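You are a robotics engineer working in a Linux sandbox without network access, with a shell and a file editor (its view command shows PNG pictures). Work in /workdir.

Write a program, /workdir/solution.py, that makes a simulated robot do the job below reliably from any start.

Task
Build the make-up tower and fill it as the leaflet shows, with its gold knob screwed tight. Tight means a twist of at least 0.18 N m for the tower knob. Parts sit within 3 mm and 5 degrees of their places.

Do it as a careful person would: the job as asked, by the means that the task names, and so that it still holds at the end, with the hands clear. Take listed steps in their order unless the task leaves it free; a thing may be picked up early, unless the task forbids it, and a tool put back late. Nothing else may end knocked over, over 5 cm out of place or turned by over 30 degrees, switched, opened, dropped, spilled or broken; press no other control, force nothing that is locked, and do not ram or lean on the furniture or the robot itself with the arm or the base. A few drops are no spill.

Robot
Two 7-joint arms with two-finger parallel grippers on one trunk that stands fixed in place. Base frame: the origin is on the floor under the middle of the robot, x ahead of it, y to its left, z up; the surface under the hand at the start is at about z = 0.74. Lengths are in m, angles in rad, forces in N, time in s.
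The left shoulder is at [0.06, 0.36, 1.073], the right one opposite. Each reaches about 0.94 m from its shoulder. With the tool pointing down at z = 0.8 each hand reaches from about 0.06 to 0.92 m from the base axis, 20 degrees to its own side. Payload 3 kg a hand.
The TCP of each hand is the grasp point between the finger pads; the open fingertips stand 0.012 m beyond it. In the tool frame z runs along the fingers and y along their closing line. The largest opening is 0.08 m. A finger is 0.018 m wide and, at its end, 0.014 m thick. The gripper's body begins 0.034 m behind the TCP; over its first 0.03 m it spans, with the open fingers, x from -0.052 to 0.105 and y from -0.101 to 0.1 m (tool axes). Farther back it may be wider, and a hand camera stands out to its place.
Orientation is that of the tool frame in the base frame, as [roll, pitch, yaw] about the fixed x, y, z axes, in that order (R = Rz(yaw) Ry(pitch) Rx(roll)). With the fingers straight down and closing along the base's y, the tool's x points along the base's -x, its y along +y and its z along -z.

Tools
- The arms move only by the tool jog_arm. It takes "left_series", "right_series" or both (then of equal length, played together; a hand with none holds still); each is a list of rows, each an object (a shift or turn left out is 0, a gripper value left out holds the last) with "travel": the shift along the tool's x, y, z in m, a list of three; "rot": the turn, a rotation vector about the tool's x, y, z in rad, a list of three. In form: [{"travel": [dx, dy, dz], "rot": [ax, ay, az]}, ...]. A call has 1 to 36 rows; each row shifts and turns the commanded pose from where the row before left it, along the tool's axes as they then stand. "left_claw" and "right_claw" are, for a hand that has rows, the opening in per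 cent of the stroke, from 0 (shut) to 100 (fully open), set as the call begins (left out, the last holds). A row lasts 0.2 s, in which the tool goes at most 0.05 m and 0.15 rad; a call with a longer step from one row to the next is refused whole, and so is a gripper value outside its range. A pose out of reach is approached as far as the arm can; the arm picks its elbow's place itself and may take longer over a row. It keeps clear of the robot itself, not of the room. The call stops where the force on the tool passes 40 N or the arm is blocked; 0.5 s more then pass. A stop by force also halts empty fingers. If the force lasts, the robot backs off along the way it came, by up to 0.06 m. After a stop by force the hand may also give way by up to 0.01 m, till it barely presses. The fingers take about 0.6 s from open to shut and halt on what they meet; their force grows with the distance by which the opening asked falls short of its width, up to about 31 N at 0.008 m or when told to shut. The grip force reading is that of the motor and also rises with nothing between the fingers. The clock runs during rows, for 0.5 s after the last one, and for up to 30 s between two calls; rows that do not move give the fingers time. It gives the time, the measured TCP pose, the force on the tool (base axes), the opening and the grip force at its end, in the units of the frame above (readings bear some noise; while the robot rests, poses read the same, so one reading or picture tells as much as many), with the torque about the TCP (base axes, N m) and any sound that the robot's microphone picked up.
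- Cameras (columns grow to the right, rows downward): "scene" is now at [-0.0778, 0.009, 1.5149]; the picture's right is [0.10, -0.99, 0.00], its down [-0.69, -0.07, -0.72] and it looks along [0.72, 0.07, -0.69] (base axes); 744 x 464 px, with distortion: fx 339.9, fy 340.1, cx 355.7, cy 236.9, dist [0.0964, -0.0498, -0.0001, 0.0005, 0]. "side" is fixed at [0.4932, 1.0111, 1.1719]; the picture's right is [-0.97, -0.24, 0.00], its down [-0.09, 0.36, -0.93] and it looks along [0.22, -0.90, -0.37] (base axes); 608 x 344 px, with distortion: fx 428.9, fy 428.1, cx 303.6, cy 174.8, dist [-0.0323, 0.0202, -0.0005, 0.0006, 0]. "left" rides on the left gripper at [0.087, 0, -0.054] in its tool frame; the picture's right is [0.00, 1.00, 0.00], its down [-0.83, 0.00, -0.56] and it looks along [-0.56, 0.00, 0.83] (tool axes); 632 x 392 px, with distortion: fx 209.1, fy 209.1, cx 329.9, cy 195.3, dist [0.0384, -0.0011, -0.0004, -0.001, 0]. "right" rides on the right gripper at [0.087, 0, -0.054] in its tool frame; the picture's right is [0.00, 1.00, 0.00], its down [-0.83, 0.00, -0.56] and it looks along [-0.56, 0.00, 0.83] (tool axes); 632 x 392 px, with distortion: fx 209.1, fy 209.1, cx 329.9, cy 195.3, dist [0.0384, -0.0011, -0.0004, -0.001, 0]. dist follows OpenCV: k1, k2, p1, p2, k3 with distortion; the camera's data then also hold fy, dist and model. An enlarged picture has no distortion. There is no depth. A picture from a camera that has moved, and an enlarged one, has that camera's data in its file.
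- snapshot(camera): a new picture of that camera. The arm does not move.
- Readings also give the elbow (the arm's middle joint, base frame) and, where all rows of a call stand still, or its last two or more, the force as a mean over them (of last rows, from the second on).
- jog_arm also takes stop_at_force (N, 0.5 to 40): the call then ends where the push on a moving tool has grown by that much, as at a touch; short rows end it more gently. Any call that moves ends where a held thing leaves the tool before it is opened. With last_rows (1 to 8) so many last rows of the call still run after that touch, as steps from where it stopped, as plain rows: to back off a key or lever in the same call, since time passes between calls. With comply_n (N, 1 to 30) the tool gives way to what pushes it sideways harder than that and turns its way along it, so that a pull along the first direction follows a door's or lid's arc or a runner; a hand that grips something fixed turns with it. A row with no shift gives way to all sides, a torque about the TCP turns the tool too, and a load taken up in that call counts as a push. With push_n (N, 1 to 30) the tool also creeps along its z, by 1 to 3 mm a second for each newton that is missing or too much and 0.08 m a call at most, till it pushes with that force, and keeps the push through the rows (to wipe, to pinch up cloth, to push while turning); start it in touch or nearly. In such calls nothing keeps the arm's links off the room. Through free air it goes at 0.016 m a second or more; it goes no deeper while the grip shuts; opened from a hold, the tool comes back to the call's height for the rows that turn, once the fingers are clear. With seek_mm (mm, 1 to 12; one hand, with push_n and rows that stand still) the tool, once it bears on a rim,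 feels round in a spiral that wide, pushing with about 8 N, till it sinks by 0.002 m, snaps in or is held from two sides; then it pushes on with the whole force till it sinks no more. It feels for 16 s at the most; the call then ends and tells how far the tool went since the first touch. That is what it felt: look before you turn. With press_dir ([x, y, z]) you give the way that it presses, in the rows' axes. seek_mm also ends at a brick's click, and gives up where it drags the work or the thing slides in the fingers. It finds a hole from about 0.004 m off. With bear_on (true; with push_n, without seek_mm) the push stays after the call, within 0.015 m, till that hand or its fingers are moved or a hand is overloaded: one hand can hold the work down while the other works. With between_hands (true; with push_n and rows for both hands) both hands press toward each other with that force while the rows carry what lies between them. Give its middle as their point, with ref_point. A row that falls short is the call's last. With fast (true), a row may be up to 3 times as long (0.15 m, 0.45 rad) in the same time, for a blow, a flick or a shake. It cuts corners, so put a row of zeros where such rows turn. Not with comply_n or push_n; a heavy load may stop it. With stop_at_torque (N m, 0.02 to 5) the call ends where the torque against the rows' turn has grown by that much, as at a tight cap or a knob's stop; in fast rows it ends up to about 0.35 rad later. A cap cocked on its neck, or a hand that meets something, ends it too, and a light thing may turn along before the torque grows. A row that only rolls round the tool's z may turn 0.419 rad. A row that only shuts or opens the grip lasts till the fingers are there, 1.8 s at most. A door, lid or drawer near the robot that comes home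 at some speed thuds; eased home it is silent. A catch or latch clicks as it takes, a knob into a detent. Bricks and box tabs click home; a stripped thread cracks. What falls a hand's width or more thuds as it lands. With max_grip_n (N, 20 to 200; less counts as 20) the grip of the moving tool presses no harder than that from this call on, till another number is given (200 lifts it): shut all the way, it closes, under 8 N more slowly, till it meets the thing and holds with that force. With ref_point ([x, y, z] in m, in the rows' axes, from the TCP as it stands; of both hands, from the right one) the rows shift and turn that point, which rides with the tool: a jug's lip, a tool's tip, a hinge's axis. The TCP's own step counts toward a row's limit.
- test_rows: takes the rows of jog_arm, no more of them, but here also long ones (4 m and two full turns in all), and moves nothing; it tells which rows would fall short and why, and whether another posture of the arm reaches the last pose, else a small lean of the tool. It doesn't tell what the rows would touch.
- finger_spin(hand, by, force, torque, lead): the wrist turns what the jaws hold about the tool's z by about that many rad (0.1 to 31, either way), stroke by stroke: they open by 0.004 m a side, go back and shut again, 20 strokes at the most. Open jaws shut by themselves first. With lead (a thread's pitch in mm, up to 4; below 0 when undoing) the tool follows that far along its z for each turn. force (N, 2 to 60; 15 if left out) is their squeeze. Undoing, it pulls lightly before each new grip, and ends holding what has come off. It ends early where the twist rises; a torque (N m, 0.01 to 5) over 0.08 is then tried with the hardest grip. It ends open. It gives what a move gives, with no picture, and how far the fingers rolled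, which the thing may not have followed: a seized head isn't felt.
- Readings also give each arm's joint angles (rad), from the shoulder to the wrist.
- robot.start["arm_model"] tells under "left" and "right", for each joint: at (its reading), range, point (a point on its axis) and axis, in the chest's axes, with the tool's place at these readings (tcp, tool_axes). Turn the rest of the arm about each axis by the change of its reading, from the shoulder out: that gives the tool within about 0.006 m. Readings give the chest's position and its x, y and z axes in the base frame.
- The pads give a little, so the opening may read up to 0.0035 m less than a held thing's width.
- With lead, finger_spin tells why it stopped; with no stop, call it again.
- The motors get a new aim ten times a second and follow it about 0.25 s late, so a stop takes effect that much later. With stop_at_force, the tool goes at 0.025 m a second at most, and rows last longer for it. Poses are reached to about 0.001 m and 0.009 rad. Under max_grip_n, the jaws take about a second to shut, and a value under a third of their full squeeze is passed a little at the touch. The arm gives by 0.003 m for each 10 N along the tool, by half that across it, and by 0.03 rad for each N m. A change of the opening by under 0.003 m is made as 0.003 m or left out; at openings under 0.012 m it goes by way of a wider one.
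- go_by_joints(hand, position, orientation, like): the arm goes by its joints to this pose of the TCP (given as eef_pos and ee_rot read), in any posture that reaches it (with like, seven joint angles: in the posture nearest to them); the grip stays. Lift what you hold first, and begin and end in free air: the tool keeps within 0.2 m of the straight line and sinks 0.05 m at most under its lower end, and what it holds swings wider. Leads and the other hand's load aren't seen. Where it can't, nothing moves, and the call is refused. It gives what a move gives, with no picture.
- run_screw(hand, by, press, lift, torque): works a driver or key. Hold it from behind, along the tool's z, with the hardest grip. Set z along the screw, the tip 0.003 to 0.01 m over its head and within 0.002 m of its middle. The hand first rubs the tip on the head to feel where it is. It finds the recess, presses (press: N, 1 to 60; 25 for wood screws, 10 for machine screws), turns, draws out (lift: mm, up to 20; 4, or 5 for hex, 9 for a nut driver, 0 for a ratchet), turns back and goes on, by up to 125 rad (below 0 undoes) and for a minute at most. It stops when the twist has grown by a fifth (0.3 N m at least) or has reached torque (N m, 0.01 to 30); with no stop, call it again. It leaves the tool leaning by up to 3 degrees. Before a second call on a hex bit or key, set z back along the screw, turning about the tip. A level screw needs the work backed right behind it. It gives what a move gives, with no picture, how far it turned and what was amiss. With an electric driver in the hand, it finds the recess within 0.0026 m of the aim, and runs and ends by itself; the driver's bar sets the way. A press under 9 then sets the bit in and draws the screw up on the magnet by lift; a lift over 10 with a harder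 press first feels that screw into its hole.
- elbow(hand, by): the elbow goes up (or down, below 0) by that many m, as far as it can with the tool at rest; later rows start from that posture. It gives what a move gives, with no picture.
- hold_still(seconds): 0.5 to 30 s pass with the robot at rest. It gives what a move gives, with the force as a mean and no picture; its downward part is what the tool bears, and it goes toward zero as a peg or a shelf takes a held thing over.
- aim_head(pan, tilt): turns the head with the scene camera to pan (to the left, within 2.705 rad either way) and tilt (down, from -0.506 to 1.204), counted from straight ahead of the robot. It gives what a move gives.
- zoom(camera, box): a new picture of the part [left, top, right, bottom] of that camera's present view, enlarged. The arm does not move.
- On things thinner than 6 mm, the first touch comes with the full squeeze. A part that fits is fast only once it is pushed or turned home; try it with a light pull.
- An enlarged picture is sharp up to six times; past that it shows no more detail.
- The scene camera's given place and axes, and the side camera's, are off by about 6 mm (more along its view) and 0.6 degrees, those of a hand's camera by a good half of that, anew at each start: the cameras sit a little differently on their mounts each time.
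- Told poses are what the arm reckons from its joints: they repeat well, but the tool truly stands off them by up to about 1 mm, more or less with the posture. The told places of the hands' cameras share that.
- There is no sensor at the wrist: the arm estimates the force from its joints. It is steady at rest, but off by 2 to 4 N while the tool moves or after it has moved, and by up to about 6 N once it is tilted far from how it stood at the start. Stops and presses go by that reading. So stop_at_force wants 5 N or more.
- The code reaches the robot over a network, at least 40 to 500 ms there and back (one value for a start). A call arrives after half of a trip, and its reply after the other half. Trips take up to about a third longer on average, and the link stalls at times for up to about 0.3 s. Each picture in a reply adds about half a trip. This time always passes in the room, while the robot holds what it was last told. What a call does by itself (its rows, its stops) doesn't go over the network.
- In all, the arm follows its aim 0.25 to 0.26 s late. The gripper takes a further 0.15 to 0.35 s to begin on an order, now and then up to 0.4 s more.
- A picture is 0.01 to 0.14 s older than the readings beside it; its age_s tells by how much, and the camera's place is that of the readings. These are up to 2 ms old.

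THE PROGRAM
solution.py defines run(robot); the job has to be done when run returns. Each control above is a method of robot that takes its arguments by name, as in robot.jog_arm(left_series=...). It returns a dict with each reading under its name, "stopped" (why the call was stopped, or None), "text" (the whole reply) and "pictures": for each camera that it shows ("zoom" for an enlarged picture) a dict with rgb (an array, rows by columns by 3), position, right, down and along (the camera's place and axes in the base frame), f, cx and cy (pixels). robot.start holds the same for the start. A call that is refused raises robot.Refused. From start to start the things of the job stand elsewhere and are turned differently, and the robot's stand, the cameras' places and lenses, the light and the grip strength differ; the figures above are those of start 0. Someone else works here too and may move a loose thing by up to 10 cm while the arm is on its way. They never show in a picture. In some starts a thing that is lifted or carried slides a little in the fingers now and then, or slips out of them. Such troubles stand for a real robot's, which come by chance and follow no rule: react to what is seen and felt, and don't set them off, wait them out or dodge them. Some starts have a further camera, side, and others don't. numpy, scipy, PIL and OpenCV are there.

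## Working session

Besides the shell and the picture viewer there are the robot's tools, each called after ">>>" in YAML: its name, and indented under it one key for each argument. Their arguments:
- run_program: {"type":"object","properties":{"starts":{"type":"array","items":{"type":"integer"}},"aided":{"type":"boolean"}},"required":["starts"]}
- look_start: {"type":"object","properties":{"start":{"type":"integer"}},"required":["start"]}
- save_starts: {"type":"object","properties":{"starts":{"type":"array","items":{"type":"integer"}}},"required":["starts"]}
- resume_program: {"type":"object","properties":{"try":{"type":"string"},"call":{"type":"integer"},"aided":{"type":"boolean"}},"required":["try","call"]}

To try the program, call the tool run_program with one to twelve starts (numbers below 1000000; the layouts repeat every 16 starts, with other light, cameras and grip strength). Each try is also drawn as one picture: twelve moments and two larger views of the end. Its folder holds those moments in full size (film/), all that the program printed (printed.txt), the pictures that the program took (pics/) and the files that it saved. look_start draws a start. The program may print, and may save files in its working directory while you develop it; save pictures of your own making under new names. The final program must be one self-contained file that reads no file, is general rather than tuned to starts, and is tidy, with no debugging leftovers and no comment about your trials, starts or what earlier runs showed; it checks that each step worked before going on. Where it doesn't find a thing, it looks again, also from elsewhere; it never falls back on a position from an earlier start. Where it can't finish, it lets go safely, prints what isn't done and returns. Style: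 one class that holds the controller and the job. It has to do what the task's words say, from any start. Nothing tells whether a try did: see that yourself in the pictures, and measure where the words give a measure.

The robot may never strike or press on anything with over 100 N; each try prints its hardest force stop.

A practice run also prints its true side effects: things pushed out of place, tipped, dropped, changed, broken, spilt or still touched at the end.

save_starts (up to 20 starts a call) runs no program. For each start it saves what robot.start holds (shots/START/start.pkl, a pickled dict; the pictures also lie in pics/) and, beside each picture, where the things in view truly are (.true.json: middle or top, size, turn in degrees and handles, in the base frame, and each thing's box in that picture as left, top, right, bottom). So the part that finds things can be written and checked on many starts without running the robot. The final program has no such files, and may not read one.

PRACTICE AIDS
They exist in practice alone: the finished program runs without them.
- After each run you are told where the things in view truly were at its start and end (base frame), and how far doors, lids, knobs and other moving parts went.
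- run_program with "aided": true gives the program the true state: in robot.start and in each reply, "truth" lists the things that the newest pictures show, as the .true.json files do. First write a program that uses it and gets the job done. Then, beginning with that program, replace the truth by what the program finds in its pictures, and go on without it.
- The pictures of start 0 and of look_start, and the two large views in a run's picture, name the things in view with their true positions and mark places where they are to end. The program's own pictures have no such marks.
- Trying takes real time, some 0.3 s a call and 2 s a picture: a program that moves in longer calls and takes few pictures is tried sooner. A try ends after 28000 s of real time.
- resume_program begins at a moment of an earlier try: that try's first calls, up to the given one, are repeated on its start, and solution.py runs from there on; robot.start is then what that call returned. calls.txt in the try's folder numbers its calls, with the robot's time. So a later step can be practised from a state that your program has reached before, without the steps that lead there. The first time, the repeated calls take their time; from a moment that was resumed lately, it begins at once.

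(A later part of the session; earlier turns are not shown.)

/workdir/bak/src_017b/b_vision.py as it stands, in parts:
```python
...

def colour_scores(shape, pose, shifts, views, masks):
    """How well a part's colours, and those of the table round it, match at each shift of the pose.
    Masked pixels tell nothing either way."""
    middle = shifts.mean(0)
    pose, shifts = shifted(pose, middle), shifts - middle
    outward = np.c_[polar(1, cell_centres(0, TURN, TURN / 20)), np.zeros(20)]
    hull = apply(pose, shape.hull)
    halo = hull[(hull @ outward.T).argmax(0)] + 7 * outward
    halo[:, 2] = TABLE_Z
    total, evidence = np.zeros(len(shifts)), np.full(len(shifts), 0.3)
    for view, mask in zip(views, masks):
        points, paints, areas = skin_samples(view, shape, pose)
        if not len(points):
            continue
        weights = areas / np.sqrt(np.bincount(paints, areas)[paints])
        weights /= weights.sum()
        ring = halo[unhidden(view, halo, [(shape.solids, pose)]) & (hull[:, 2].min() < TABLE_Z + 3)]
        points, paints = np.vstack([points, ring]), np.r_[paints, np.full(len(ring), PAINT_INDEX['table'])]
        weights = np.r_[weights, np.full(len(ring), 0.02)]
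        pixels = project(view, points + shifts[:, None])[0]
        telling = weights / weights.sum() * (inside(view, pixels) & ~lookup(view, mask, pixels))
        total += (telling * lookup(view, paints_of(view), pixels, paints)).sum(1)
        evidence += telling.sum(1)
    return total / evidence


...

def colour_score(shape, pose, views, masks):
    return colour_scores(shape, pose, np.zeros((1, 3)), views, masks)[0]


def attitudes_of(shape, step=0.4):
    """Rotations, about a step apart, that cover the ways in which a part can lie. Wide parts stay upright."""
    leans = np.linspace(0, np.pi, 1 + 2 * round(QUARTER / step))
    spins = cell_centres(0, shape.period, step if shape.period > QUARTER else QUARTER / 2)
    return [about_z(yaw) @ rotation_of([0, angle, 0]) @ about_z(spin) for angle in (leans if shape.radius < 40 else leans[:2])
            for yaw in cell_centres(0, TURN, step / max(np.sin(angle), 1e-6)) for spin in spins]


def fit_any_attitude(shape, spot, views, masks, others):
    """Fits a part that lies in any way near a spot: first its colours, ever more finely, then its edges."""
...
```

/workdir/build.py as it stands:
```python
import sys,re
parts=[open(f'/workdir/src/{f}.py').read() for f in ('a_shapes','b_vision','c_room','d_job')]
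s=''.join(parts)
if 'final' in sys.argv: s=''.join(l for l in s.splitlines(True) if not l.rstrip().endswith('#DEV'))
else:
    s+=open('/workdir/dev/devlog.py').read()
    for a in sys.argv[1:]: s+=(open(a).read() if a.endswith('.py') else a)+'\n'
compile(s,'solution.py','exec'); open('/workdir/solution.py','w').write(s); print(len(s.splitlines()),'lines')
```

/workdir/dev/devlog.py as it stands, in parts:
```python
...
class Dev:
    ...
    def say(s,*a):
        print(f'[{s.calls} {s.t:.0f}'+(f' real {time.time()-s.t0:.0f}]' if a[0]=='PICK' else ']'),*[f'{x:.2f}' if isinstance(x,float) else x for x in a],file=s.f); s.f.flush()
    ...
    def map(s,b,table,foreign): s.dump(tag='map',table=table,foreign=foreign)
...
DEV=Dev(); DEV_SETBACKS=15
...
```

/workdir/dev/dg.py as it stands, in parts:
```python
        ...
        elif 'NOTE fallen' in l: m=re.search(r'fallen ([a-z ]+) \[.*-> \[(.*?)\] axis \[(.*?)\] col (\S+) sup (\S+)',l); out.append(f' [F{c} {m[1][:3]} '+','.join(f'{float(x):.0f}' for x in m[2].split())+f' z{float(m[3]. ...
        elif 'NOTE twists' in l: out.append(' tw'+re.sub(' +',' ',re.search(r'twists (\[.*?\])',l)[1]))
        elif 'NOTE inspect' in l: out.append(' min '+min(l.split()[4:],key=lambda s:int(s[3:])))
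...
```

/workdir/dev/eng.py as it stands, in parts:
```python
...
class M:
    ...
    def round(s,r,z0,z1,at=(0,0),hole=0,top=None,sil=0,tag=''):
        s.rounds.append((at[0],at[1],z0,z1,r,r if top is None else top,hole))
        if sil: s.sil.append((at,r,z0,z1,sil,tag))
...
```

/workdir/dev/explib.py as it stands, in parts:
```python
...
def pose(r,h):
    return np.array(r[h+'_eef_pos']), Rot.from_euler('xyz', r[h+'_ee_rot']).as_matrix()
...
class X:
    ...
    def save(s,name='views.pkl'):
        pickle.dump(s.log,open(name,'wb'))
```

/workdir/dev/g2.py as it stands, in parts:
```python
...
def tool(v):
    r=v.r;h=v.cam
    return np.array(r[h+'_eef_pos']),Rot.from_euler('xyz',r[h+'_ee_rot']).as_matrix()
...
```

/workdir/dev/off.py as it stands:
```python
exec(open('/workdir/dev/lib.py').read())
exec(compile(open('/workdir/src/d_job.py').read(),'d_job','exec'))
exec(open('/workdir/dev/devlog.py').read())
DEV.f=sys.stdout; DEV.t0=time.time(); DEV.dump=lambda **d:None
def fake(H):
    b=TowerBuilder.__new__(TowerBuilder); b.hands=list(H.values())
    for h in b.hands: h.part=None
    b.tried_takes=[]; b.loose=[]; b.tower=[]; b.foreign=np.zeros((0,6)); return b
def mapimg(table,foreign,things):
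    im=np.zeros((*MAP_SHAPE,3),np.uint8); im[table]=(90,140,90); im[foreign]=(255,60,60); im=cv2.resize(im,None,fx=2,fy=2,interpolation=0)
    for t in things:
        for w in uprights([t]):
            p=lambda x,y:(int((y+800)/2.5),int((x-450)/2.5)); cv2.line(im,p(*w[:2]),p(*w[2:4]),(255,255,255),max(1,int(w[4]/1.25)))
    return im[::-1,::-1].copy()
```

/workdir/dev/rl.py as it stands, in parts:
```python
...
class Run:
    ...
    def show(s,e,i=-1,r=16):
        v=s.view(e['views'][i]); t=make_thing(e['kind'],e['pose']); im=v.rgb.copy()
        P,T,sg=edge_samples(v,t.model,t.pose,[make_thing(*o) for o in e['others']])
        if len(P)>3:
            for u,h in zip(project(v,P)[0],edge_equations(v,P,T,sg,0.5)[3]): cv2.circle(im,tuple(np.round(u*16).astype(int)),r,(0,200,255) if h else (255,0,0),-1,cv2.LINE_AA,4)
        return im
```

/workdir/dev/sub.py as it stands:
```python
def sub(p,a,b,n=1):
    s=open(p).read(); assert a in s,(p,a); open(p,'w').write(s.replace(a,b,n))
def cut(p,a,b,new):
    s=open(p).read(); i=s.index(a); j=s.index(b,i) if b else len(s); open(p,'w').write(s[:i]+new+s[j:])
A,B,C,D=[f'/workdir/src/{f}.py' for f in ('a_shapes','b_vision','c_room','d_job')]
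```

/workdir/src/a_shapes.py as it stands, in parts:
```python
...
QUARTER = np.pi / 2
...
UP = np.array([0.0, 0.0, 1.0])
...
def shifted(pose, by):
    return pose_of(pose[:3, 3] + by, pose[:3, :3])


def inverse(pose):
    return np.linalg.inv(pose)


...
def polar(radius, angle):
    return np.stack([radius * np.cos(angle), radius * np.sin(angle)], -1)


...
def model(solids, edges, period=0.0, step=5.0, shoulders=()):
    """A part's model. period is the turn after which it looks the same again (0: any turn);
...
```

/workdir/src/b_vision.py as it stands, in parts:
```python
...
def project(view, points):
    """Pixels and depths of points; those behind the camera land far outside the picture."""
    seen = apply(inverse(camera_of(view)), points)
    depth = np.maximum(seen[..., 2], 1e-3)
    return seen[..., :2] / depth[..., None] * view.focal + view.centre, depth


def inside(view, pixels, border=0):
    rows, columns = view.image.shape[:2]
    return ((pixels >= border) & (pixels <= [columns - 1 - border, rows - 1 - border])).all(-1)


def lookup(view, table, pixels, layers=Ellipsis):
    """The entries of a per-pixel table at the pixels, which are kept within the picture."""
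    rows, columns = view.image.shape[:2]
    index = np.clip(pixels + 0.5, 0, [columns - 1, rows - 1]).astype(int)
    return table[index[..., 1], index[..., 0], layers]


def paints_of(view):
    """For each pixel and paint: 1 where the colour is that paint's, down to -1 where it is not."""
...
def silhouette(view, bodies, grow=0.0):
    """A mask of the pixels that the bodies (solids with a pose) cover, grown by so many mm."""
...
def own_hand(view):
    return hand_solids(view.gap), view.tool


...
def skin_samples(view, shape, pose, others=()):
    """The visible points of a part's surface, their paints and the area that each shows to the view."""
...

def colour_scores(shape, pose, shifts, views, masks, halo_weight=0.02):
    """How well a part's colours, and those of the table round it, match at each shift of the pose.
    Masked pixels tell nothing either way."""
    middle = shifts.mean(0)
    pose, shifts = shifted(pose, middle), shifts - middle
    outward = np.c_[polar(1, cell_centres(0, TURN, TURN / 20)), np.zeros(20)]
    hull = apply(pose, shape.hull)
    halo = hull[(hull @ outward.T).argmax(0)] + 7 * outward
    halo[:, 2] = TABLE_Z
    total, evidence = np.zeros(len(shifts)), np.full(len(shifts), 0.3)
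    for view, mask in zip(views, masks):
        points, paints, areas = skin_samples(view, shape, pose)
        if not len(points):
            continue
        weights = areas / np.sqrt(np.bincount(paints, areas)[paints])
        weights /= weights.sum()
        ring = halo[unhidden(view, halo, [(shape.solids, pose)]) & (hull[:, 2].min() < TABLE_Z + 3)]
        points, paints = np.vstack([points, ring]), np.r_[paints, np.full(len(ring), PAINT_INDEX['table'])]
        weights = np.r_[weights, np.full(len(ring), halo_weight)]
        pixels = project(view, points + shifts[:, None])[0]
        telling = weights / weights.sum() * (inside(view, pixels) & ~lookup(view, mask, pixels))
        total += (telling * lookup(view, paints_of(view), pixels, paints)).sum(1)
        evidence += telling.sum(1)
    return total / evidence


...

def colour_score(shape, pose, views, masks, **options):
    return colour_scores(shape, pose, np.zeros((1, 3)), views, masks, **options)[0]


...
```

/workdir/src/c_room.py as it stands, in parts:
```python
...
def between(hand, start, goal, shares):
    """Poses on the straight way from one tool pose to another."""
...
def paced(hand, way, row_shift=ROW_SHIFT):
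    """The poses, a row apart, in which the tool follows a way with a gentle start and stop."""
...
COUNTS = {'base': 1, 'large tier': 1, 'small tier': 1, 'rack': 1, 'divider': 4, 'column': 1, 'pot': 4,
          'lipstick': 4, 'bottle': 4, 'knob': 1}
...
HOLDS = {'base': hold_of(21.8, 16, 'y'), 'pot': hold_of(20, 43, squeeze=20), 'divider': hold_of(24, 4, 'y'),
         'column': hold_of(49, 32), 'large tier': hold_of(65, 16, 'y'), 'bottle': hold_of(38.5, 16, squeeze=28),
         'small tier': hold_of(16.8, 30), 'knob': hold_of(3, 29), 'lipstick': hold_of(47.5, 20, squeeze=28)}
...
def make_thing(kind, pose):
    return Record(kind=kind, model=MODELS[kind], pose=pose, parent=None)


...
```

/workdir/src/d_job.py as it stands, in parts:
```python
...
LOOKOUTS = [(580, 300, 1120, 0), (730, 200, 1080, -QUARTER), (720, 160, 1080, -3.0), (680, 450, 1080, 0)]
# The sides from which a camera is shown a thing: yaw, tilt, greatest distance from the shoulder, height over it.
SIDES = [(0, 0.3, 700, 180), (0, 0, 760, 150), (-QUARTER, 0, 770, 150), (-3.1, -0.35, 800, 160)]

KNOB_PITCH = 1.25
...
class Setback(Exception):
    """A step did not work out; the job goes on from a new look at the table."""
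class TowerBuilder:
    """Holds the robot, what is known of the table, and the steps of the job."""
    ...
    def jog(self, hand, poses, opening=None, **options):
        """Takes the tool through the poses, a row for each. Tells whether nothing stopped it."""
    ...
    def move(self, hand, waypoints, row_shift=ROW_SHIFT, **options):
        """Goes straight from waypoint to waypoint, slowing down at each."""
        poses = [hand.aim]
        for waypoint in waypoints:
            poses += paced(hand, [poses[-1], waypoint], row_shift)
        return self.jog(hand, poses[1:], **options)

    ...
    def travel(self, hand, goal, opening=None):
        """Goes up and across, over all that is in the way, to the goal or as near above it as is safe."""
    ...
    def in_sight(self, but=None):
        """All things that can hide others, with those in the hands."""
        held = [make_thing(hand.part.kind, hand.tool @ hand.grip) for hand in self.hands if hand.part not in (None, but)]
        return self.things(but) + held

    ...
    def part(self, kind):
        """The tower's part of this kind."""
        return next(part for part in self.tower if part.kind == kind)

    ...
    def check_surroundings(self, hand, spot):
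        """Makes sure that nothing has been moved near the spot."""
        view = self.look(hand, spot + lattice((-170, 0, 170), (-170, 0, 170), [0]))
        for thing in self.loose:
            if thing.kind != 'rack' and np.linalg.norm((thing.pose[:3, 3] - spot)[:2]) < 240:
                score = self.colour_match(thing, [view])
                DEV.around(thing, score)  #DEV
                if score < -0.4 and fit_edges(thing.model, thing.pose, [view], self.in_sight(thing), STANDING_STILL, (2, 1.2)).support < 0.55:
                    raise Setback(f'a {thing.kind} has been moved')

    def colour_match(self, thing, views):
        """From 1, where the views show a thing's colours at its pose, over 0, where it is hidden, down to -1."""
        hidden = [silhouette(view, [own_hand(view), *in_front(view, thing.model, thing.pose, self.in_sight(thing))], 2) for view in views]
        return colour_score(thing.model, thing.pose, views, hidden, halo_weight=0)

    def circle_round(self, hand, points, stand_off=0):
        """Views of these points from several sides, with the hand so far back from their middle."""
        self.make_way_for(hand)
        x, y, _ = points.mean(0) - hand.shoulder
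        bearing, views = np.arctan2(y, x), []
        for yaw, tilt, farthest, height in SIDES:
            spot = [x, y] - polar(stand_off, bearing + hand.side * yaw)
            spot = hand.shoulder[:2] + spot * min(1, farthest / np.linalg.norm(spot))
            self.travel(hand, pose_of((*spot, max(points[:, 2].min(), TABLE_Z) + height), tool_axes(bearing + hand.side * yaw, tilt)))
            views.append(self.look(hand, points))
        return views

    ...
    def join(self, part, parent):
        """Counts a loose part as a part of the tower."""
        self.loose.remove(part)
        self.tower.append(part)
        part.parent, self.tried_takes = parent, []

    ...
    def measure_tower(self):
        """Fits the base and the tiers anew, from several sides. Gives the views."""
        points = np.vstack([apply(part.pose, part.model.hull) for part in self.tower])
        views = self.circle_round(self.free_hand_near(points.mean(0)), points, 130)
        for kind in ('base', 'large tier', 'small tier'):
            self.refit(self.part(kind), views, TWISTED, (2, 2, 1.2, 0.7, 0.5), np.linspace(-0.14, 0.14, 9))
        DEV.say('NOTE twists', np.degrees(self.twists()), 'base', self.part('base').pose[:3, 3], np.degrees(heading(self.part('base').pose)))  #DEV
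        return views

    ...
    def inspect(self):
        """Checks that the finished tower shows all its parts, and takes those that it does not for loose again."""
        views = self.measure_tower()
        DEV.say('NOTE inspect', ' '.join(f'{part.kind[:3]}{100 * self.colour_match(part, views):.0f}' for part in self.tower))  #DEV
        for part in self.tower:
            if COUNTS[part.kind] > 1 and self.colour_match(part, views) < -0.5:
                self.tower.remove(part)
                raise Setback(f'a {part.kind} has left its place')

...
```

```bash
cd /workdir; python - <<'E'
exec(open('dev/sub.py').read())
sub(B,'''def colour_scores(shape, pose, shifts, views, masks, halo_weight=0.02):''','''def colour_scores(shape, pose, shifts, views, masks):''')
sub(B,'np.full(len(ring), halo_weight)','np.full(len(ring), 0.02)')
sub(B,'''def colour_score(shape, pose, views, masks, **options):
    return colour_scores(shape, pose, np.zeros((1, 3)), views, masks, **options)[0]''','''def colour_score(shape, pose, views, masks):
    return colour_scores(shape, pose, np.zeros((1, 3)), views, masks)[0]


def colour_match(thing, views, others):
    """From 1, where the views show a thing's colours at its pose, over 0, where it is hidden, down to -1."""
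    total, evidence = 0, 0.06 * thing.model.skin[:, 6].sum()
    for view in views:
        points, paints, areas = skin_samples(view, thing.model, thing.pose, others)
        pixels = project(view, points)[0]
        areas = areas * (inside(view, pixels) & ~lookup(view, silhouette(view, [own_hand(view)], 2), pixels))
        total, evidence = total + areas @ lookup(view, paints_of(view), pixels, paints), evidence + areas.sum()
    return total / evidence''')
cut(D,'    def colour_match','    def circle_round','')
sub(D,'self.colour_match(thing, [view])','colour_match(thing, [view], self.in_sight(thing))')
sub(D,'100 * self.colour_match(part, views)','100 * colour_match(part, views, self.things(part))')
sub(D,'self.colour_match(part, views) < -0.5','colour_match(part, views, self.things(part)) < -0.5')
sub(D,'''# The sides from which a camera is shown a thing: yaw, tilt, greatest distance from the shoulder, height over it.
SIDES = [(0, 0.3, 700, 180), (0, 0, 760, 150), (-QUARTER, 0, 770, 150), (-3.1, -0.35, 800, 160)]''',
'''# The sides from which a camera is shown a thing: yaw, tilt, greatest distance from the shoulder,
# height over the thing's foot, and how far the hand stands back if the thing is tall.
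SIDES = [(0, 0.3, 700, 180, 130), (0, 0, 760, 150, 0), (-QUARTER, 0, 770, 150, 130), (-3.1, -0.35, 800, 160, 130)]''')
sub(D,'''    def circle_round(self, hand, points, stand_off=0):
        """Views of these points from several sides, with the hand so far back from their middle."""''','''    def circle_round(self, hand, points, tall=False):
        """Views of these points from several sides."""''')
sub(D,'''for yaw, tilt, farthest, height in SIDES:
            spot = [x, y] - polar(stand_off,''','''for yaw, tilt, farthest, height, back in SIDES:
            spot = [x, y] - polar(back * tall,''')
sub(D,'points, 130)','points, tall=True)')
E
cat > dev/t22.py <<'E'
exec(open('/workdir/dev/rl.py').read())
for d in sorted(glob.glob('/workdir/runs/020_*')):
    r=Run(os.path.basename(d))
    es=[e for e in r.L if e['tag']=='refit' and e['kind']=='small tier' and len(e['views'])==4]
    things=[make_thing(*o) for o in es[-1]['others'] if o[0]!='rack']+[make_thing('small tier',es[-1]['before'])]
    for e in es[-2:]:
        views=[r.view(v) for v in e['views']]
        print(d[-2:],' '.join(f'{t.kind[:3]}{100*colour_match(t,views,[o for o in things if o is not t]):.0f}' for t in things))
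    # absent parts
    for kind,pk in (('pot','base'),('divider','base'),('bottle','large tier')):
        e=[e for e in r.L if e['tag']=='refit' and e['kind']==pk and e['pose'][2,3]>(0 if pk=='base' else 800) and abs(e['pose'][0,3]-things[0].pose[0,3])<5][1]
        v=[r.view(x) for x in e['views']]; par=make_thing(pk,e['pose'])
        print('   absent',kind,[round(colour_match(t,v,[par]),2) for t in things if t.kind==kind])
E
python dev/t22.py
```

```text
34 bas55 pot-20 pot-7 pot-14 pot-10 div12 div86 div60 div72 col-8 lar78 bot34 bot57 bot41 bot55 kno33 lip-55 lip-44 lip-65 lip-49 sma56
34 bas49 pot-14 pot-13 pot-10 pot-12 div22 div86 div60 div75 col-3 lar81 bot51 bot67 bot59 bot65 kno2 lip29 lip5 lip48 lip26 sma60
   absent pot [np.float64(-0.66), np.float64(0.25), np.float64(-0.53), np.float64(-0.53)]
   absent divider [np.float64(-0.6), np.float64(-0.62), np.float64(-0.53), np.float64(-0.62)]
   absent bottle [np.float64(-0.17), np.float64(-0.12), np.float64(-0.12), np.float64(-0.02)]
38 bas59 pot-2 pot-8 pot5 pot-12 div0 div80 div61 div77 col10 lar77 bot60 bot65 bot50 bot50 kno38 lip-63 lip-31 lip-49 lip-64 sma59
38 bas58 pot-1 pot-6 pot10 pot-17 div19 div81 div62 div77 col6 lar83 bot62 bot72 bot64 bot67 kno42 lip32 lip41 lip32 lip61 sma66
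   absent pot [np.float64(-0.66), np.float64(0.25), np.float64(-0.57), np.float64(-0.5)]
   absent divider [np.float64(-0.54), np.float64(-0.61), np.float64(-0.65), np.float64(-0.59)]
   absent bottle [np.float64(-0.13), np.float64(-0.09), np.float64(-0.07), np.float64(-0.04)]
39 bas50 pot-13 pot2 pot-14 pot-13 div7 div83 div57 div78 col-4 lar79 bot47 bot69 bot61 bot62 kno37 lip-69 lip-54 lip-69 lip-43 sma46
39 bas49 pot-13 pot4 pot-15 pot-14 div7 div86 div60 div78 col-2 lar79 bot48 bot72 bot61 bot62 kno17 lip33 lip17 lip29 lip6 sma48
   absent pot [np.float64(-0.67), np.float64(-0.57), np.float64(-0.51), np.float64(0.13)]
   absent divider [np.float64(-0.54), np.float64(-0.63), np.float64(-0.6), np.float64(-0.63)]
   absent bottle [np.float64(-0.22), np.float64(-0.04), np.float64(-0.12), np.float64(-0.03)]
44 bas49 pot-1 pot3 pot-6 pot-17 div19 div81 div75 div58 col4 lar83 bot56 bot67 bot59 bot62 kno40 lip-67 lip-53 lip-57 lip-69 sma49
44 bas43 pot0 pot5 pot-7 pot-19 div19 div79 div76 div50 col9 lar81 bot56 bot66 bot58 bot61 kno-4 lip17 lip10 lip22 lip21 sma46
   absent pot [np.float64(-0.66), np.float64(-0.55), np.float64(-0.54), np.float64(0.09)]
   absent divider [np.float64(-0.58), np.float64(-0.65), np.float64(-0.65), np.float64(-0.55)]
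   absent bottle [np.float64(-0.18), np.float64(-0.2), np.float64(-0.13), np.float64(0.01)]
```

```bash
cd /workdir; python - <<'E'
exec(open('dev/sub.py').read())
sub(D,'''colour_match(part, views, self.things(part)) < -0.5:
                self.tower.remove(part)
''','''colour_match(part, views, self.things(part)) < -0.42:
                self.tower.remove(part)
                self.loose.append(part)
''')
E
cat > dev/drops.py <<'E'
# dev only: lets parts go in mid air
_bring=TowerBuilder.bring
def _dropping(self,hand,goal,hover,guide=None):
    if not hasattr(self,'rng'):
        self.rng=np.random.default_rng(int(abs(self.robot.start['left_eef_pos'][0])*1e4)+int(self.robot.start['pictures']['left']['rgb'].sum())+DROP_SEED)
        self.drop_at={k:self.rng.integers(COUNTS[k]) for k in DROP_KINDS}
    kind=hand.part.kind
    if (guide or kind=='base') and self.drop_at.get(kind)==sum(p.kind==kind for p in self.tower):
        del self.drop_at[kind]
        share=self.rng.uniform(0.75,1) if self.rng.random()<DROP_OVER else self.rng.uniform(0,0.3)
        mid=between(hand,hand.aim,goal@inverse(hand.grip),[share])[0]
        self.travel(hand,mid); self.move(hand,[shifted(hand.aim,UP*self.rng.uniform(0,25))])
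        DEV.say('NOTE DROP',kind,(hand.tool@hand.grip)[:3,3].round())
        hand.part=None
        self.jog(hand,paced(hand,[hand.aim,shifted(hand.aim,[*self.rng.uniform(-25,25,2),40])],8),hand.hold.opening+6)
        raise Setback(f'the {kind} has slipped out of the fingers')
    return _bring(self,hand,goal,hover,guide)
TowerBuilder.bring=_dropping
DROP_SEED=0; DROP_OVER=0.0; DROP_KINDS=list(HOLDS)
E
python build.py dev/drops.py 'DEV_SETBACKS=25'; sed -i "s/        elif 'NOTE twists' in l/        elif 'NOTE DROP' in l: out.append(' DROP@'+','.join(f'{float(x):.0f}' for x in re.search(r'DROP [a-z ]+\\\\[(.*?)\\\\]',l)[1].split()))\n        elif 'NOTE twists' in l/" dev/dg.py; python dev/dg.py 020 | head -2 | cut -c1-80
```

```text
1997 lines
start34  potL. basL. potL. potL. potR. potL. divL(1.2) divL. divL. divL. colR. l
start38  potL~0.2
```

>>> run_program:
  starts: [0,1,2,3]
  aided: true

```text
start 0: the program ran to its end; ended at 1077 s after 589 calls; force stops 0; side effects: none; picture: runs/021_start0/film.png
truly, at the start (base frame, m): tower base middle [0.778, 0.111, 0.757], turned -89.0 degrees; cream pot middle [0.895, 0.514, 0.76], turned 74.0 degrees; divider middle [0.633, 0.514, 0.771], turned -2.0 degrees; cream pot middle [0.612, 0.227, 0.76], turned -6.0 degrees; divider middle [0.632, 0.479, 0.771], turned -2.0 degrees; cream pot middle [0.606, 0.093, 0.76], turned -17.0 degrees; divider middle [0.631, 0.444, 0.771], turned -2.0 degrees; cream pot middle [0.71, 0.329, 0.76], turned -41.0 degrees; divider middle [0.629, 0.409, 0.771], turned -2.0 degrees; tower column middle [0.656, -0.261, 0.784], turned -144.0 degrees; large tier middle [0.855, 0.354, 0.791], turned -90.0 degrees; small tier middle [0.935, -0.248, 0.755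], turned -4.0 degrees; serum bottle middle [0.835, -0.312, 0.767], turned -13.0 degrees; black lipstick middle [0.696, -0.347, 0.774], turned -21.0 degrees; serum bottle middle [0.682, -0.106, 0.767], turned 134.0 degrees; black lipstick middle [0.661, -0.045, 0.774], turned 106.0 degrees
truly, at the end (base frame, m): tower base middle [0.658, 0.058, 0.757], turned 180.0 degrees; cream pot middle [0.705, 0.105, 0.772], turned -46.0 degrees; divider middle [0.658, -0.008, 0.775], turned -90.0 degrees; cream pot middle [0.611, 0.104, 0.772], turned 10.0 degrees; divider middle [0.659, 0.123, 0.775], turned -90.0 degrees; cream pot middle [0.705, 0.011, 0.772], turned 27.0 degrees; divider middle [0.613, 0.367, 0.742], turned -3.0 degrees; cream pot middle [0.611, 0.012, 0.772], turned -130.0 degrees; divider middle [0.723, 0.057, 0.775], turned 0.0 degrees; tower column middle [0.656, -0.261, 0.784], turned -144.0 degrees; large tier middle [0.855, 0.354, 0.791], turned -90.0 degrees; small tier middle [0.935, -0.248, 0.755], turned -4.0 degrees; serum bottle middle [0.835, -0.312, 0.767], turned -13.0 degrees; black lipstick middle [0.696, -0.347, 0.774], turned -21.0 degrees; serum bottle middle [0.682, -0.106, 0.767], turned 134.0 degrees; black lipstick middle [0.662, -0.168, 0.774], turned 92.0 degrees
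Setback: the base has slipped out of the fingers.
Setback: the pot has slipped out of the fingers.
Setback: the pot is not where it was.
Setback: the divider has slipped out of the fingers.
Setback: the divider is not where it was.
Setback: the divider is not where it was.
Setback: the fingers did not close on the divider.
Setback: the divider is not where it was.
Setback: the divider is not where it was.
Setback: the divider is not where it was.
Setback: the divider is not where it was.
Setback: the fingers did not close on the divider.
Setback: the fingers did not close on the divider.
Setback: the divider is not where it was.
Setback: the fingers did not close on the divider.
Not done: 1 x divider not in place, 1 x column not in place, 1 x large tier not in place, 4 x bottle not in place, 1 x small tier not in place, 1 x knob not in place, 4 x lipstick not in place.

start 1: the program ran to its end; ended at 915 s after 533 calls; force stops 0; side effects: none; picture: runs/021_start1/film.png
truly, at the start (base frame, m): tower base middle [0.768, -0.069, 0.757], turned -82.0 degrees; cream pot middle [0.716, 0.444, 0.76], turned 173.0 degrees; divider middle [0.65, 0.369, 0.771], turned 1.0 degrees; cream pot middle [0.597, -0.025, 0.76], turned -159.0 degrees; divider middle [0.651, 0.334, 0.771], turned 1.0 degrees; cream pot middle [0.786, 0.105, 0.76], turned -99.0 degrees; divider middle [0.651, 0.299, 0.771], turned 1.0 degrees; cream pot middle [0.681, 0.144, 0.76], turned -35.0 degrees; divider middle [0.651, 0.264, 0.771], turned 1.0 degrees; tower column middle [0.72, -0.31, 0.784], turned -96.0 degrees; large tier middle [0.828, 0.237, 0.791], turned -89.0 degrees; small tier middle [0.698, -0.547, 0.755], turned 108.0 degrees; serum bottle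 middle [0.652, -0.382, 0.767], turned -75.0 degrees; black lipstick middle [0.612, -0.149, 0.774], turned 37.0 degrees; serum bottle middle [0.706, -0.375, 0.767], turned -108.0 degrees; black lipstick middle [0.807, -0.245, 0.774], turned -179.0 degrees
truly, at the end (base frame, m): tower base middle [0.658, -0.013, 0.757], turned 0.0 degrees; cream pot middle [0.705, 0.034, 0.772], turned 113.0 degrees; divider middle [0.658, -0.078, 0.775], turned -90.0 degrees; cream pot middle [0.611, 0.034, 0.772], turned -128.0 degrees; divider middle [0.658, 0.053, 0.775], turned -90.0 degrees; cream pot middle [0.704, -0.059, 0.772], turned 11.0 degrees; divider middle [0.655, 0.3, 0.759], turned 11.0 degrees; cream pot middle [0.611, -0.059, 0.772], turned -109.0 degrees; divider middle [0.591, -0.013, 0.775], turned 0.0 degrees; tower column middle [0.72, -0.31, 0.784], turned -96.0 degrees; large tier middle [0.828, 0.237, 0.791], turned -89.0 degrees; small tier middle [0.698, -0.547, 0.755], turned 108.0 degrees; serum bottle middle [0.652, -0.382, 0.767], turned -75.0 degrees; black lipstick middle [0.612, -0.149, 0.774], turned 37.0 degrees; serum bottle middle [0.706, -0.375, 0.767], turned -108.0 degrees; black lipstick middle [0.807, -0.245, 0.774], turned -179.0 degrees
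Setback: the base has slipped out of the fingers.
Setback: the base is not where it was.
Setback: the pot has slipped out of the fingers.
Setback: the divider has slipped out of the fingers.
Setback: the divider is not where it was.
Setback: the divider is not where it was.
Setback: the divider is not where it was.
Setback: the divider is not where it was.
Setback: the divider is not where it was.
Setback: the divider is not where it was.
Setback: the divider is not where it was.
Setback: the divider is not where it was.
Setback: the divider is not where it was.
Setback: the divider is not where it was.
Not done: 1 x divider not in place, 1 x column not in place, 1 x large tier not in place, 4 x bottle not in place, 1 x small tier not in place, 1 x knob not in place, 4 x lipstick not in place.

start 2: the program ran to its end; ended at 664 s after 348 calls; force stops 0; side effects: none; picture: runs/021_start2/film.png
truly, at the start (base frame, m): tower base middle [0.76, 0.053, 0.757], turned -78.0 degrees; cream pot middle [0.586, 0.017, 0.76], turned 168.0 degrees; divider middle [0.655, 0.51, 0.771], turned 15.0 degrees; cream pot middle [0.586, 0.16, 0.76], turned -4.0 degrees; divider middle [0.664, 0.476, 0.771], turned 15.0 degrees; cream pot middle [0.652, 0.307, 0.76], turned -98.0 degrees; divider middle [0.673, 0.442, 0.771], turned 15.0 degrees; cream pot middle [0.662, 0.234, 0.76], turned -74.0 degrees; divider middle [0.682, 0.408, 0.771], turned 15.0 degrees; tower column middle [0.783, -0.332, 0.784], turned -59.0 degrees; large tier middle [0.855, 0.305, 0.791], turned -93.0 degrees; small tier middle [0.903, -0.192, 0.755], turned 82.0 degrees; serum bottle middle [0.656, -0.147, 0.767], turned 36.0 degrees; black lipstick middle [0.732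, -0.312, 0.774], turned 25.0 degrees; serum bottle middle [0.783, -0.396, 0.767], turned 172.0 degrees; black lipstick middle [0.58, -0.077, 0.774], turned 152.0 degrees
truly, at the end (base frame, m): tower base middle [0.673, 0.033, 0.757], turned -180.0 degrees; cream pot middle [0.626, -0.014, 0.772], turned 93.0 degrees; divider middle [0.678, 0.43, 0.766], turned 15.0 degrees; cream pot middle [0.719, -0.014, 0.772], turned 12.0 degrees; divider middle [0.664, 0.476, 0.771], turned 15.0 degrees; cream pot middle [0.626, 0.079, 0.772], turned -99.0 degrees; divider middle [0.672, 0.446, 0.771], turned 15.0 degrees; cream pot middle [0.719, 0.08, 0.772], turned -145.0 degrees; divider middle [0.673, -0.034, 0.775], turned -90.0 degrees; tower column middle [0.783, -0.332, 0.784], turned -59.0 degrees; large tier middle [0.855, 0.305, 0.791], turned -93.0 degrees; small tier middle [0.903, -0.192, 0.755], turned 82.0 degrees; serum bottle middle [0.656, -0.147, 0.767], turned 36.0 degrees; black lipstick middle [0.732, -0.312, 0.774], turned 25.0 degrees; serum bottle middle [0.783, -0.396, 0.767], turned 172.0 degrees; black lipstick middle [0.58, -0.077, 0.774], turned 152.0 degrees
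Setback: the base has slipped out of the fingers.
Setback: the pot has slipped out of the fingers.
Setback: the divider has slipped out of the fingers.
Setback: there is no way to take the divider to its place.
Setback: there is no way to take the divider to its place.
Setback: there is no way to take the divider to its place.
Setback: there is no way to take the divider to its place.
Setback: there is no way to take the divider to its place.
Setback: there is no way to take the divider to its place.
Setback: there is no way to take the divider to its place.
Setback: there is no way to take the divider to its place.
Setback: there is no way to take the divider to its place.
Setback: there is no way to take the divider to its place.
Setback: there is no way to take the divider to its place.
Setback: there is no way to take the divider to its place.
Not done: 3 x divider not in place, 1 x column not in place, 1 x large tier not in place, 4 x bottle not in place, 1 x small tier not in place, 1 x knob not in place, 4 x lipstick not in place.

start 3: the program ran to its end; ended at 1059 s after 506 calls; force stops 0; side effects: none; picture: runs/021_start3/film.png
truly, at the start (base frame, m): tower base middle [0.778, -0.075, 0.757], turned -105.0 degrees; cream pot middle [0.777, 0.319, 0.76], turned -102.0 degrees; divider middle [0.676, 0.34, 0.771], turned 6.0 degrees; cream pot middle [0.6, 0.169, 0.76], turned -113.0 degrees; divider middle [0.68, 0.305, 0.771], turned 6.0 degrees; cream pot middle [0.585, 0.266, 0.76], turned -91.0 degrees; divider middle [0.683, 0.271, 0.771], turned 6.0 degrees; cream pot middle [0.677, 0.11, 0.76], turned -44.0 degrees; divider middle [0.686, 0.236, 0.771], turned 6.0 degrees; tower column middle [0.689, -0.501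, 0.784], turned 34.0 degrees; large tier middle [0.846, 0.178, 0.791], turned -88.0 degrees; small tier middle [0.808, -0.331, 0.755], turned -177.0 degrees; serum bottle middle [0.683, -0.325, 0.767], turned 155.0 degrees; black lipstick middle [0.62, -0.409, 0.774], turned 161.0 degrees; serum bottle middle [0.615, -0.358, 0.767], turned -83.0 degrees; black lipstick middle [0.741, -0.426, 0.774], turned 40.0 degrees
truly, at the end (base frame, m): tower base middle [0.673, -0.008, 0.757], turned 0.0 degrees; cream pot middle [0.719, 0.039, 0.772], turned 139.0 degrees; divider middle [0.675, 0.272, 0.771], turned 5.0 degrees; cream pot middle [0.627, -0.055, 0.772], turned -157.0 degrees; divider middle [0.673, 0.058, 0.775], turned -90.0 degrees; cream pot middle [0.719, -0.054, 0.772], turned -142.0 degrees; divider middle [0.684, 0.281, 0.771], turned 5.0 degrees; cream pot middle [0.626, 0.039, 0.772], turned -31.0 degrees; divider middle [0.674, -0.073, 0.775], turned -90.0 degrees; tower column middle [0.689, -0.501, 0.784], turned 34.0 degrees; large tier middle [0.846, 0.178, 0.791], turned -88.0 degrees; small tier middle [0.808, -0.331, 0.755], turned -177.0 degrees; serum bottle middle [0.683, -0.325, 0.767], turned 155.0 degrees; black lipstick middle [0.62, -0.409, 0.774], turned 161.0 degrees; serum bottle middle [0.615, -0.358, 0.767], turned -83.0 degrees; black lipstick middle [0.741, -0.426, 0.774], turned 40.0 degrees
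Setback: the base has slipped out of the fingers.
Setback: the pot has slipped out of the fingers.
Setback: the divider has slipped out of the fingers.
Setback: there is no way to take the divider to its place.
Setback: there is no way to take the divider to its place.
Setback: the fingers did not close on the divider.
Setback: there is no way to take the divider to its place.
Setback: there is no way to take the divider to its place.
Setback: there is no way to take the divider to its place.
Setback: there is no way to take the divider to its place.
Setback: there is no way to take the divider to its place.
Setback: there is no way to take the divider to its place.
Setback: there is no way to take the divider to its place.
Setback: there is no way to take the divider to its place.
Setback: there is no way to take the divider to its place.
Not done: 2 x divider not in place, 1 x column not in place, 1 x large tier not in place, 4 x bottle not in place, 1 x small tier not in place, 1 x knob not in place, 4 x lipstick not in place.
```

```bash
cd /workdir; python dev/dg.py 021 | cut -c1-330; cat > dev/t23.py <<'E'
exec(open('/workdir/dev/rl.py').read())
import sys
ims=[]
for spec in sys.argv[1:]:
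    name,rest=spec.split(':'); r=Run(name)
    for c in rest.split(','):
        c,*vs=c.split('/'); e=[e for e in r.L if e['call']==int(c) and 'kind' in e][0]
        for i in map(int,vs or [-1]):
            im=r.show(e,i); s=min(420/im.shape[1],300/im.shape[0]); im=cv2.resize(im,None,fx=s,fy=s,interpolation=cv2.INTER_AREA); im=np.pad(im,((0,301-im.shape[0]),(0,421-im.shape[1]),(0,0)))
            cv2.putText(im,f'{name[9:]}:{c} {e["tag"]}',(2,14),0,0.5,(255,255,0)); ims.append(im)
while len(ims)%3: ims.append(0*ims[0])
Image.fromarray(np.vstack([np.hstack(ims[i:i+3]) for i in range(0,len(ims),3)])).save('/workdir/pics/t23.png')
E
```

```text
start0  potL. lipR. basL DROP@778,112,854
  !102 the base has slipped out of the fingers basL. potL. potL DROP@709,320,872
  !170 the pot has slipped out of the fingers potL
  !188 the pot is not where it was potL. potL. potL~0.4. divL(1.3) divL. divL DROP@646,383,867
  !341 the divider has slipped out of the fingers divL
  !359 the divider is not where it was divL. divL !406 divL
  !428 the fingers did not close on the divider divL
  !446 the divider is not where it was divL !464 divL !482 divL !500 divL~0.8
  !522 the fingers did not close on the divider divL~0.8 !545 divL~0.4
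  !563 the divider is not where it was divL~0.8
  !585 the fingers did not close on the divider
start1  potL. basR DROP@750,-58,858
  !79 the base has slipped out of the fingers basR
  !99 the base is not where it was basR. potL. potL. potL. potL~0.2 DROP@764,63,862
  !213 the pot has slipped out of the fingers potL. divL. divL. divL DROP@645,262,878
  !320 the divider has slipped out of the fingers divL. divL
  !367 the divider is not where it was divL !385 divL !403 divL !421 divL !439 divL !457 divL !475 divL !493 divL !511 divL !529
start2  potL. basL DROP@745,49,873
  !81 the base has slipped out of the fingers basL. potL DROP@657,212,856
  !125 the pot has slipped out of the fingers potL. potL. potL. potL. divL DROP@657,438,855
  !244 the divider has slipped out of the fingers
  !254 there is no way to take the divider to its place !258 divL(1.3) !291 !301 !305 !309 !313 !317 !331 !338 !342 !346
start3  potL. botR. basR DROP@765,-67,864
  !101 the base has slipped out of the fingers basR. potR. potL. potL. potL DROP@607,214,859
  !217 the pot has slipped out of the fingers potL. divL DROP@675,256,879
  !268 the divider has slipped out of the fingers divL.
  !308 there is no way to take the divider to its place [F362 div 674,282,760 z0.4 0.85/0.31] [F374 div 696,265,788 z-0.3 0.88/0.26] [F386 div 692,225,754 z0.0 0.64/0.40] !386 divL. divL
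  !434 the fingers did not close on the divider
  !454 there is no way to take the divider to its place !472 !479 !483 !487 !491 !495 !499 !503
```

```bash
cd /workdir; python dev/t23.py 021_start0:359/0/1,427/0 021_start1:367/0/1 021_start3:362/0/2,374/3,433/0; python - <<'E'
exec(open('/workdir/dev/rl.py').read())
ims=[]
for name,call in (('021_start0',350),('021_start1',329),('021_start2',254),('021_start3',277)):
    r=Run(name); e=min([e for e in r.L if e['tag']=='survey'],key=lambda e:abs(e['call']-call)); rack=[p for k,p in e['loose'] if k=='rack'][0]
    best=None
    for vd in e['views']:
        v=r.view(vd); p=project(v,rack[:3,3])[0]
        if inside(v,p,40) and vd['hand']=='left': best=(v,p)
    v,p=best; x,y=p.astype(int); im=np.pad(v.rgb,((100,100),(100,100),(0,0)))[y+20:y+180,x:x+200]; ims.append(cv2.resize(im,None,fx=1.6,fy=1.6,interpolation=cv2.INTER_CUBIC))
Image.fromarray(np.hstack(ims)).save('/workdir/pics/t24.png')
E
grep -h "survey" runs/021_start0/log.txt | sed -n 5,6p | cut -c1-200
```

```text
[351 606] survey tower 0.81 0.84 0.4 lar72/88 (72/88) sma71/83 (70/83) rac55/70 (53/70) div[-0.36 -0.26  0.    0.7 ] div78/41 (60/50) col76/91 (76/91) lip60/83 lip58/85 lip65/77 lip60/81 (60/79) bot71
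[369 641] survey tower 0.83 0.84 0.5 lar78/90 (78/90) sma70/84 (70/84) rac57/73 (55/73) div[-0.45 -0.23  0.    0.75] div80/60 (61/45) col74/93 (75/93) lip59/82 lip65/76 lip55/84 lip57/80 (57/80) bot68Traceback (most recent call last):
  File "/workdir/dev/t23.py", line 7, in <module>
    c,*vs=c.split('/'); e=[e for e in r.L if e['call']==int(c) and 'kind' in e][0]
                          ~~~~~~~~~~~~~~~~~~~~~~~~~~~~~~~~~~~~~~~~~~~~~~~~~~~~~^^^
IndexError: list index out of range
```

View /workdir/pics/t23.png

```text
The path /workdir/pics/t23.png does not exist. Please provide a valid path.
```

View /workdir/pics/t24.png

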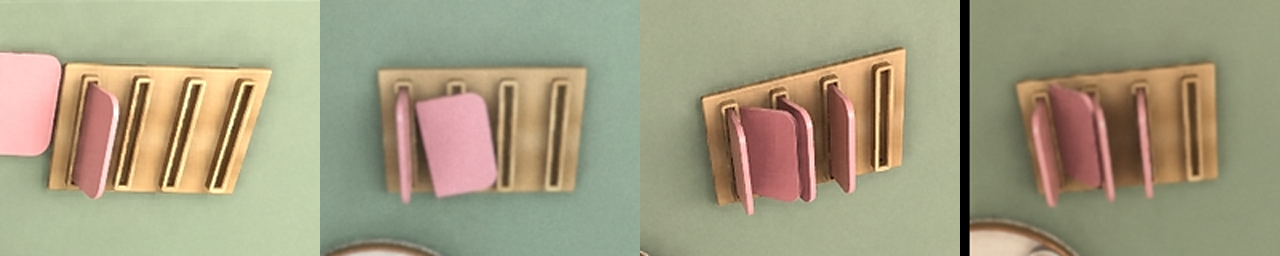

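```bash
cd /workdir; python dev/t23.py 021_start0:359/0/1 021_start1:367/0/1 021_start3:362/0/1/2/3,374/3; grep -ho "div\[[^]]*\]" runs/017_*/log.txt runs/020_*/log.txt | tr -d 'div[]' | awk '{printf "%s | ", $0} END {print ""}' | sed 's/  */ /g' | cut -c1-1500
```

```text
0.43 0.4 0.28 0.46 | 0.86 0.78 0.8 0.76 | 0.85 0.84 0.8 0.74 | 0.9 0.84 0.81 0.74 | 0.86 0.76 0.75 0.69 | 0.83 0.71 0.71 0.76 | -0.22 -0.3 0. -0.23 | -0.38 -0.3 0. -0.23 | -0.66 -0.63 -0.64 -0.78 | -0.73 -0.78 -0.73 -0.83 | 0.69 0.68 0.21 0.26 | 0.85 0.77 0.79 0.82 | 0.87 0.84 0.83 0.82 | 0.75 0.75 0.31 0.34 | 0.62 -0.35 -0.21 -0.34 | 0.66 -0.3 -0.2 -0.45 | -0.34 -0.32 -0.23 -0.45 | -0.34 -0.31 -0.17 -0.3 | -0.34 -0.31 -0.2 -0.39 | -0.34 -0.33 -0.2 -0.4 | -0.34 -0.31 -0.2 -0.36 | 0.44 0.37 0.39 0.46 | 0.46 0.36 0.37 0.46 | -0.28 -0.31 -0.4 -0.53 | -0.23 -0.18 -0.4 -0.53 | -0.23 -0.25 -0.41 -0.57 | -0.19 -0.29 -0.4 -0.57 | 0.84 0.83 0.77 0.14 | 0.46 0.32 0.21 0.75 | 0.88 0.85 0.85 0.74 | -0.43 -0.52 -0.52 -0.22 | -0.52 -0.53 -0.48 -0.37 | -0.66 -0.75 -0.76 -0.84 | -0.72 -0.75 -0.76 -0.83 | -0.51 -0.54 -0.42 -0.22 | 0.77 0.62 0.79 0.76 | 0.47 0.4 0.3 0.48 | 0.44 0.38 0.3 0.45 | 0.46 0.42 0.29 0.45 | -0.6 -0.42 -0.45 -0.37 | -0.61 -0.42 -0.44 -0.34 | 0.7 0.76 0.19 0.27 | 0.75 0.74 0.31 0.35 | 0.67 0.75 0.34 0.34 | 0.4 0.34 0.41 0.49 | 0.4 0.34 0.41 0.49 | 0.45 0.39 0.34 0.49 | -0.58 -0.4 -0.45 -0.37 | -0.58 -0.4 -0.45 -0.37 | -0.68 -0.64 -0.52 -0.72 | -0.72 -0.71 -0.62 -0.72 | -0.6 -0.42 -0.41 -0.32 | -0.6 -0.42 -0.41 -0.32 | -0.66 -0.63 -0.49 -0.71 | -0.72 -0.7 -0.59 -0.74 | -0.61 -0.42 -0.39 -0.41 | -0.61 -0.42 -0.39 -0.41 | -0.71 -0.57 -0.61 -0.64 | -0.72 -0.66 -0.67 -0.71 | 
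```

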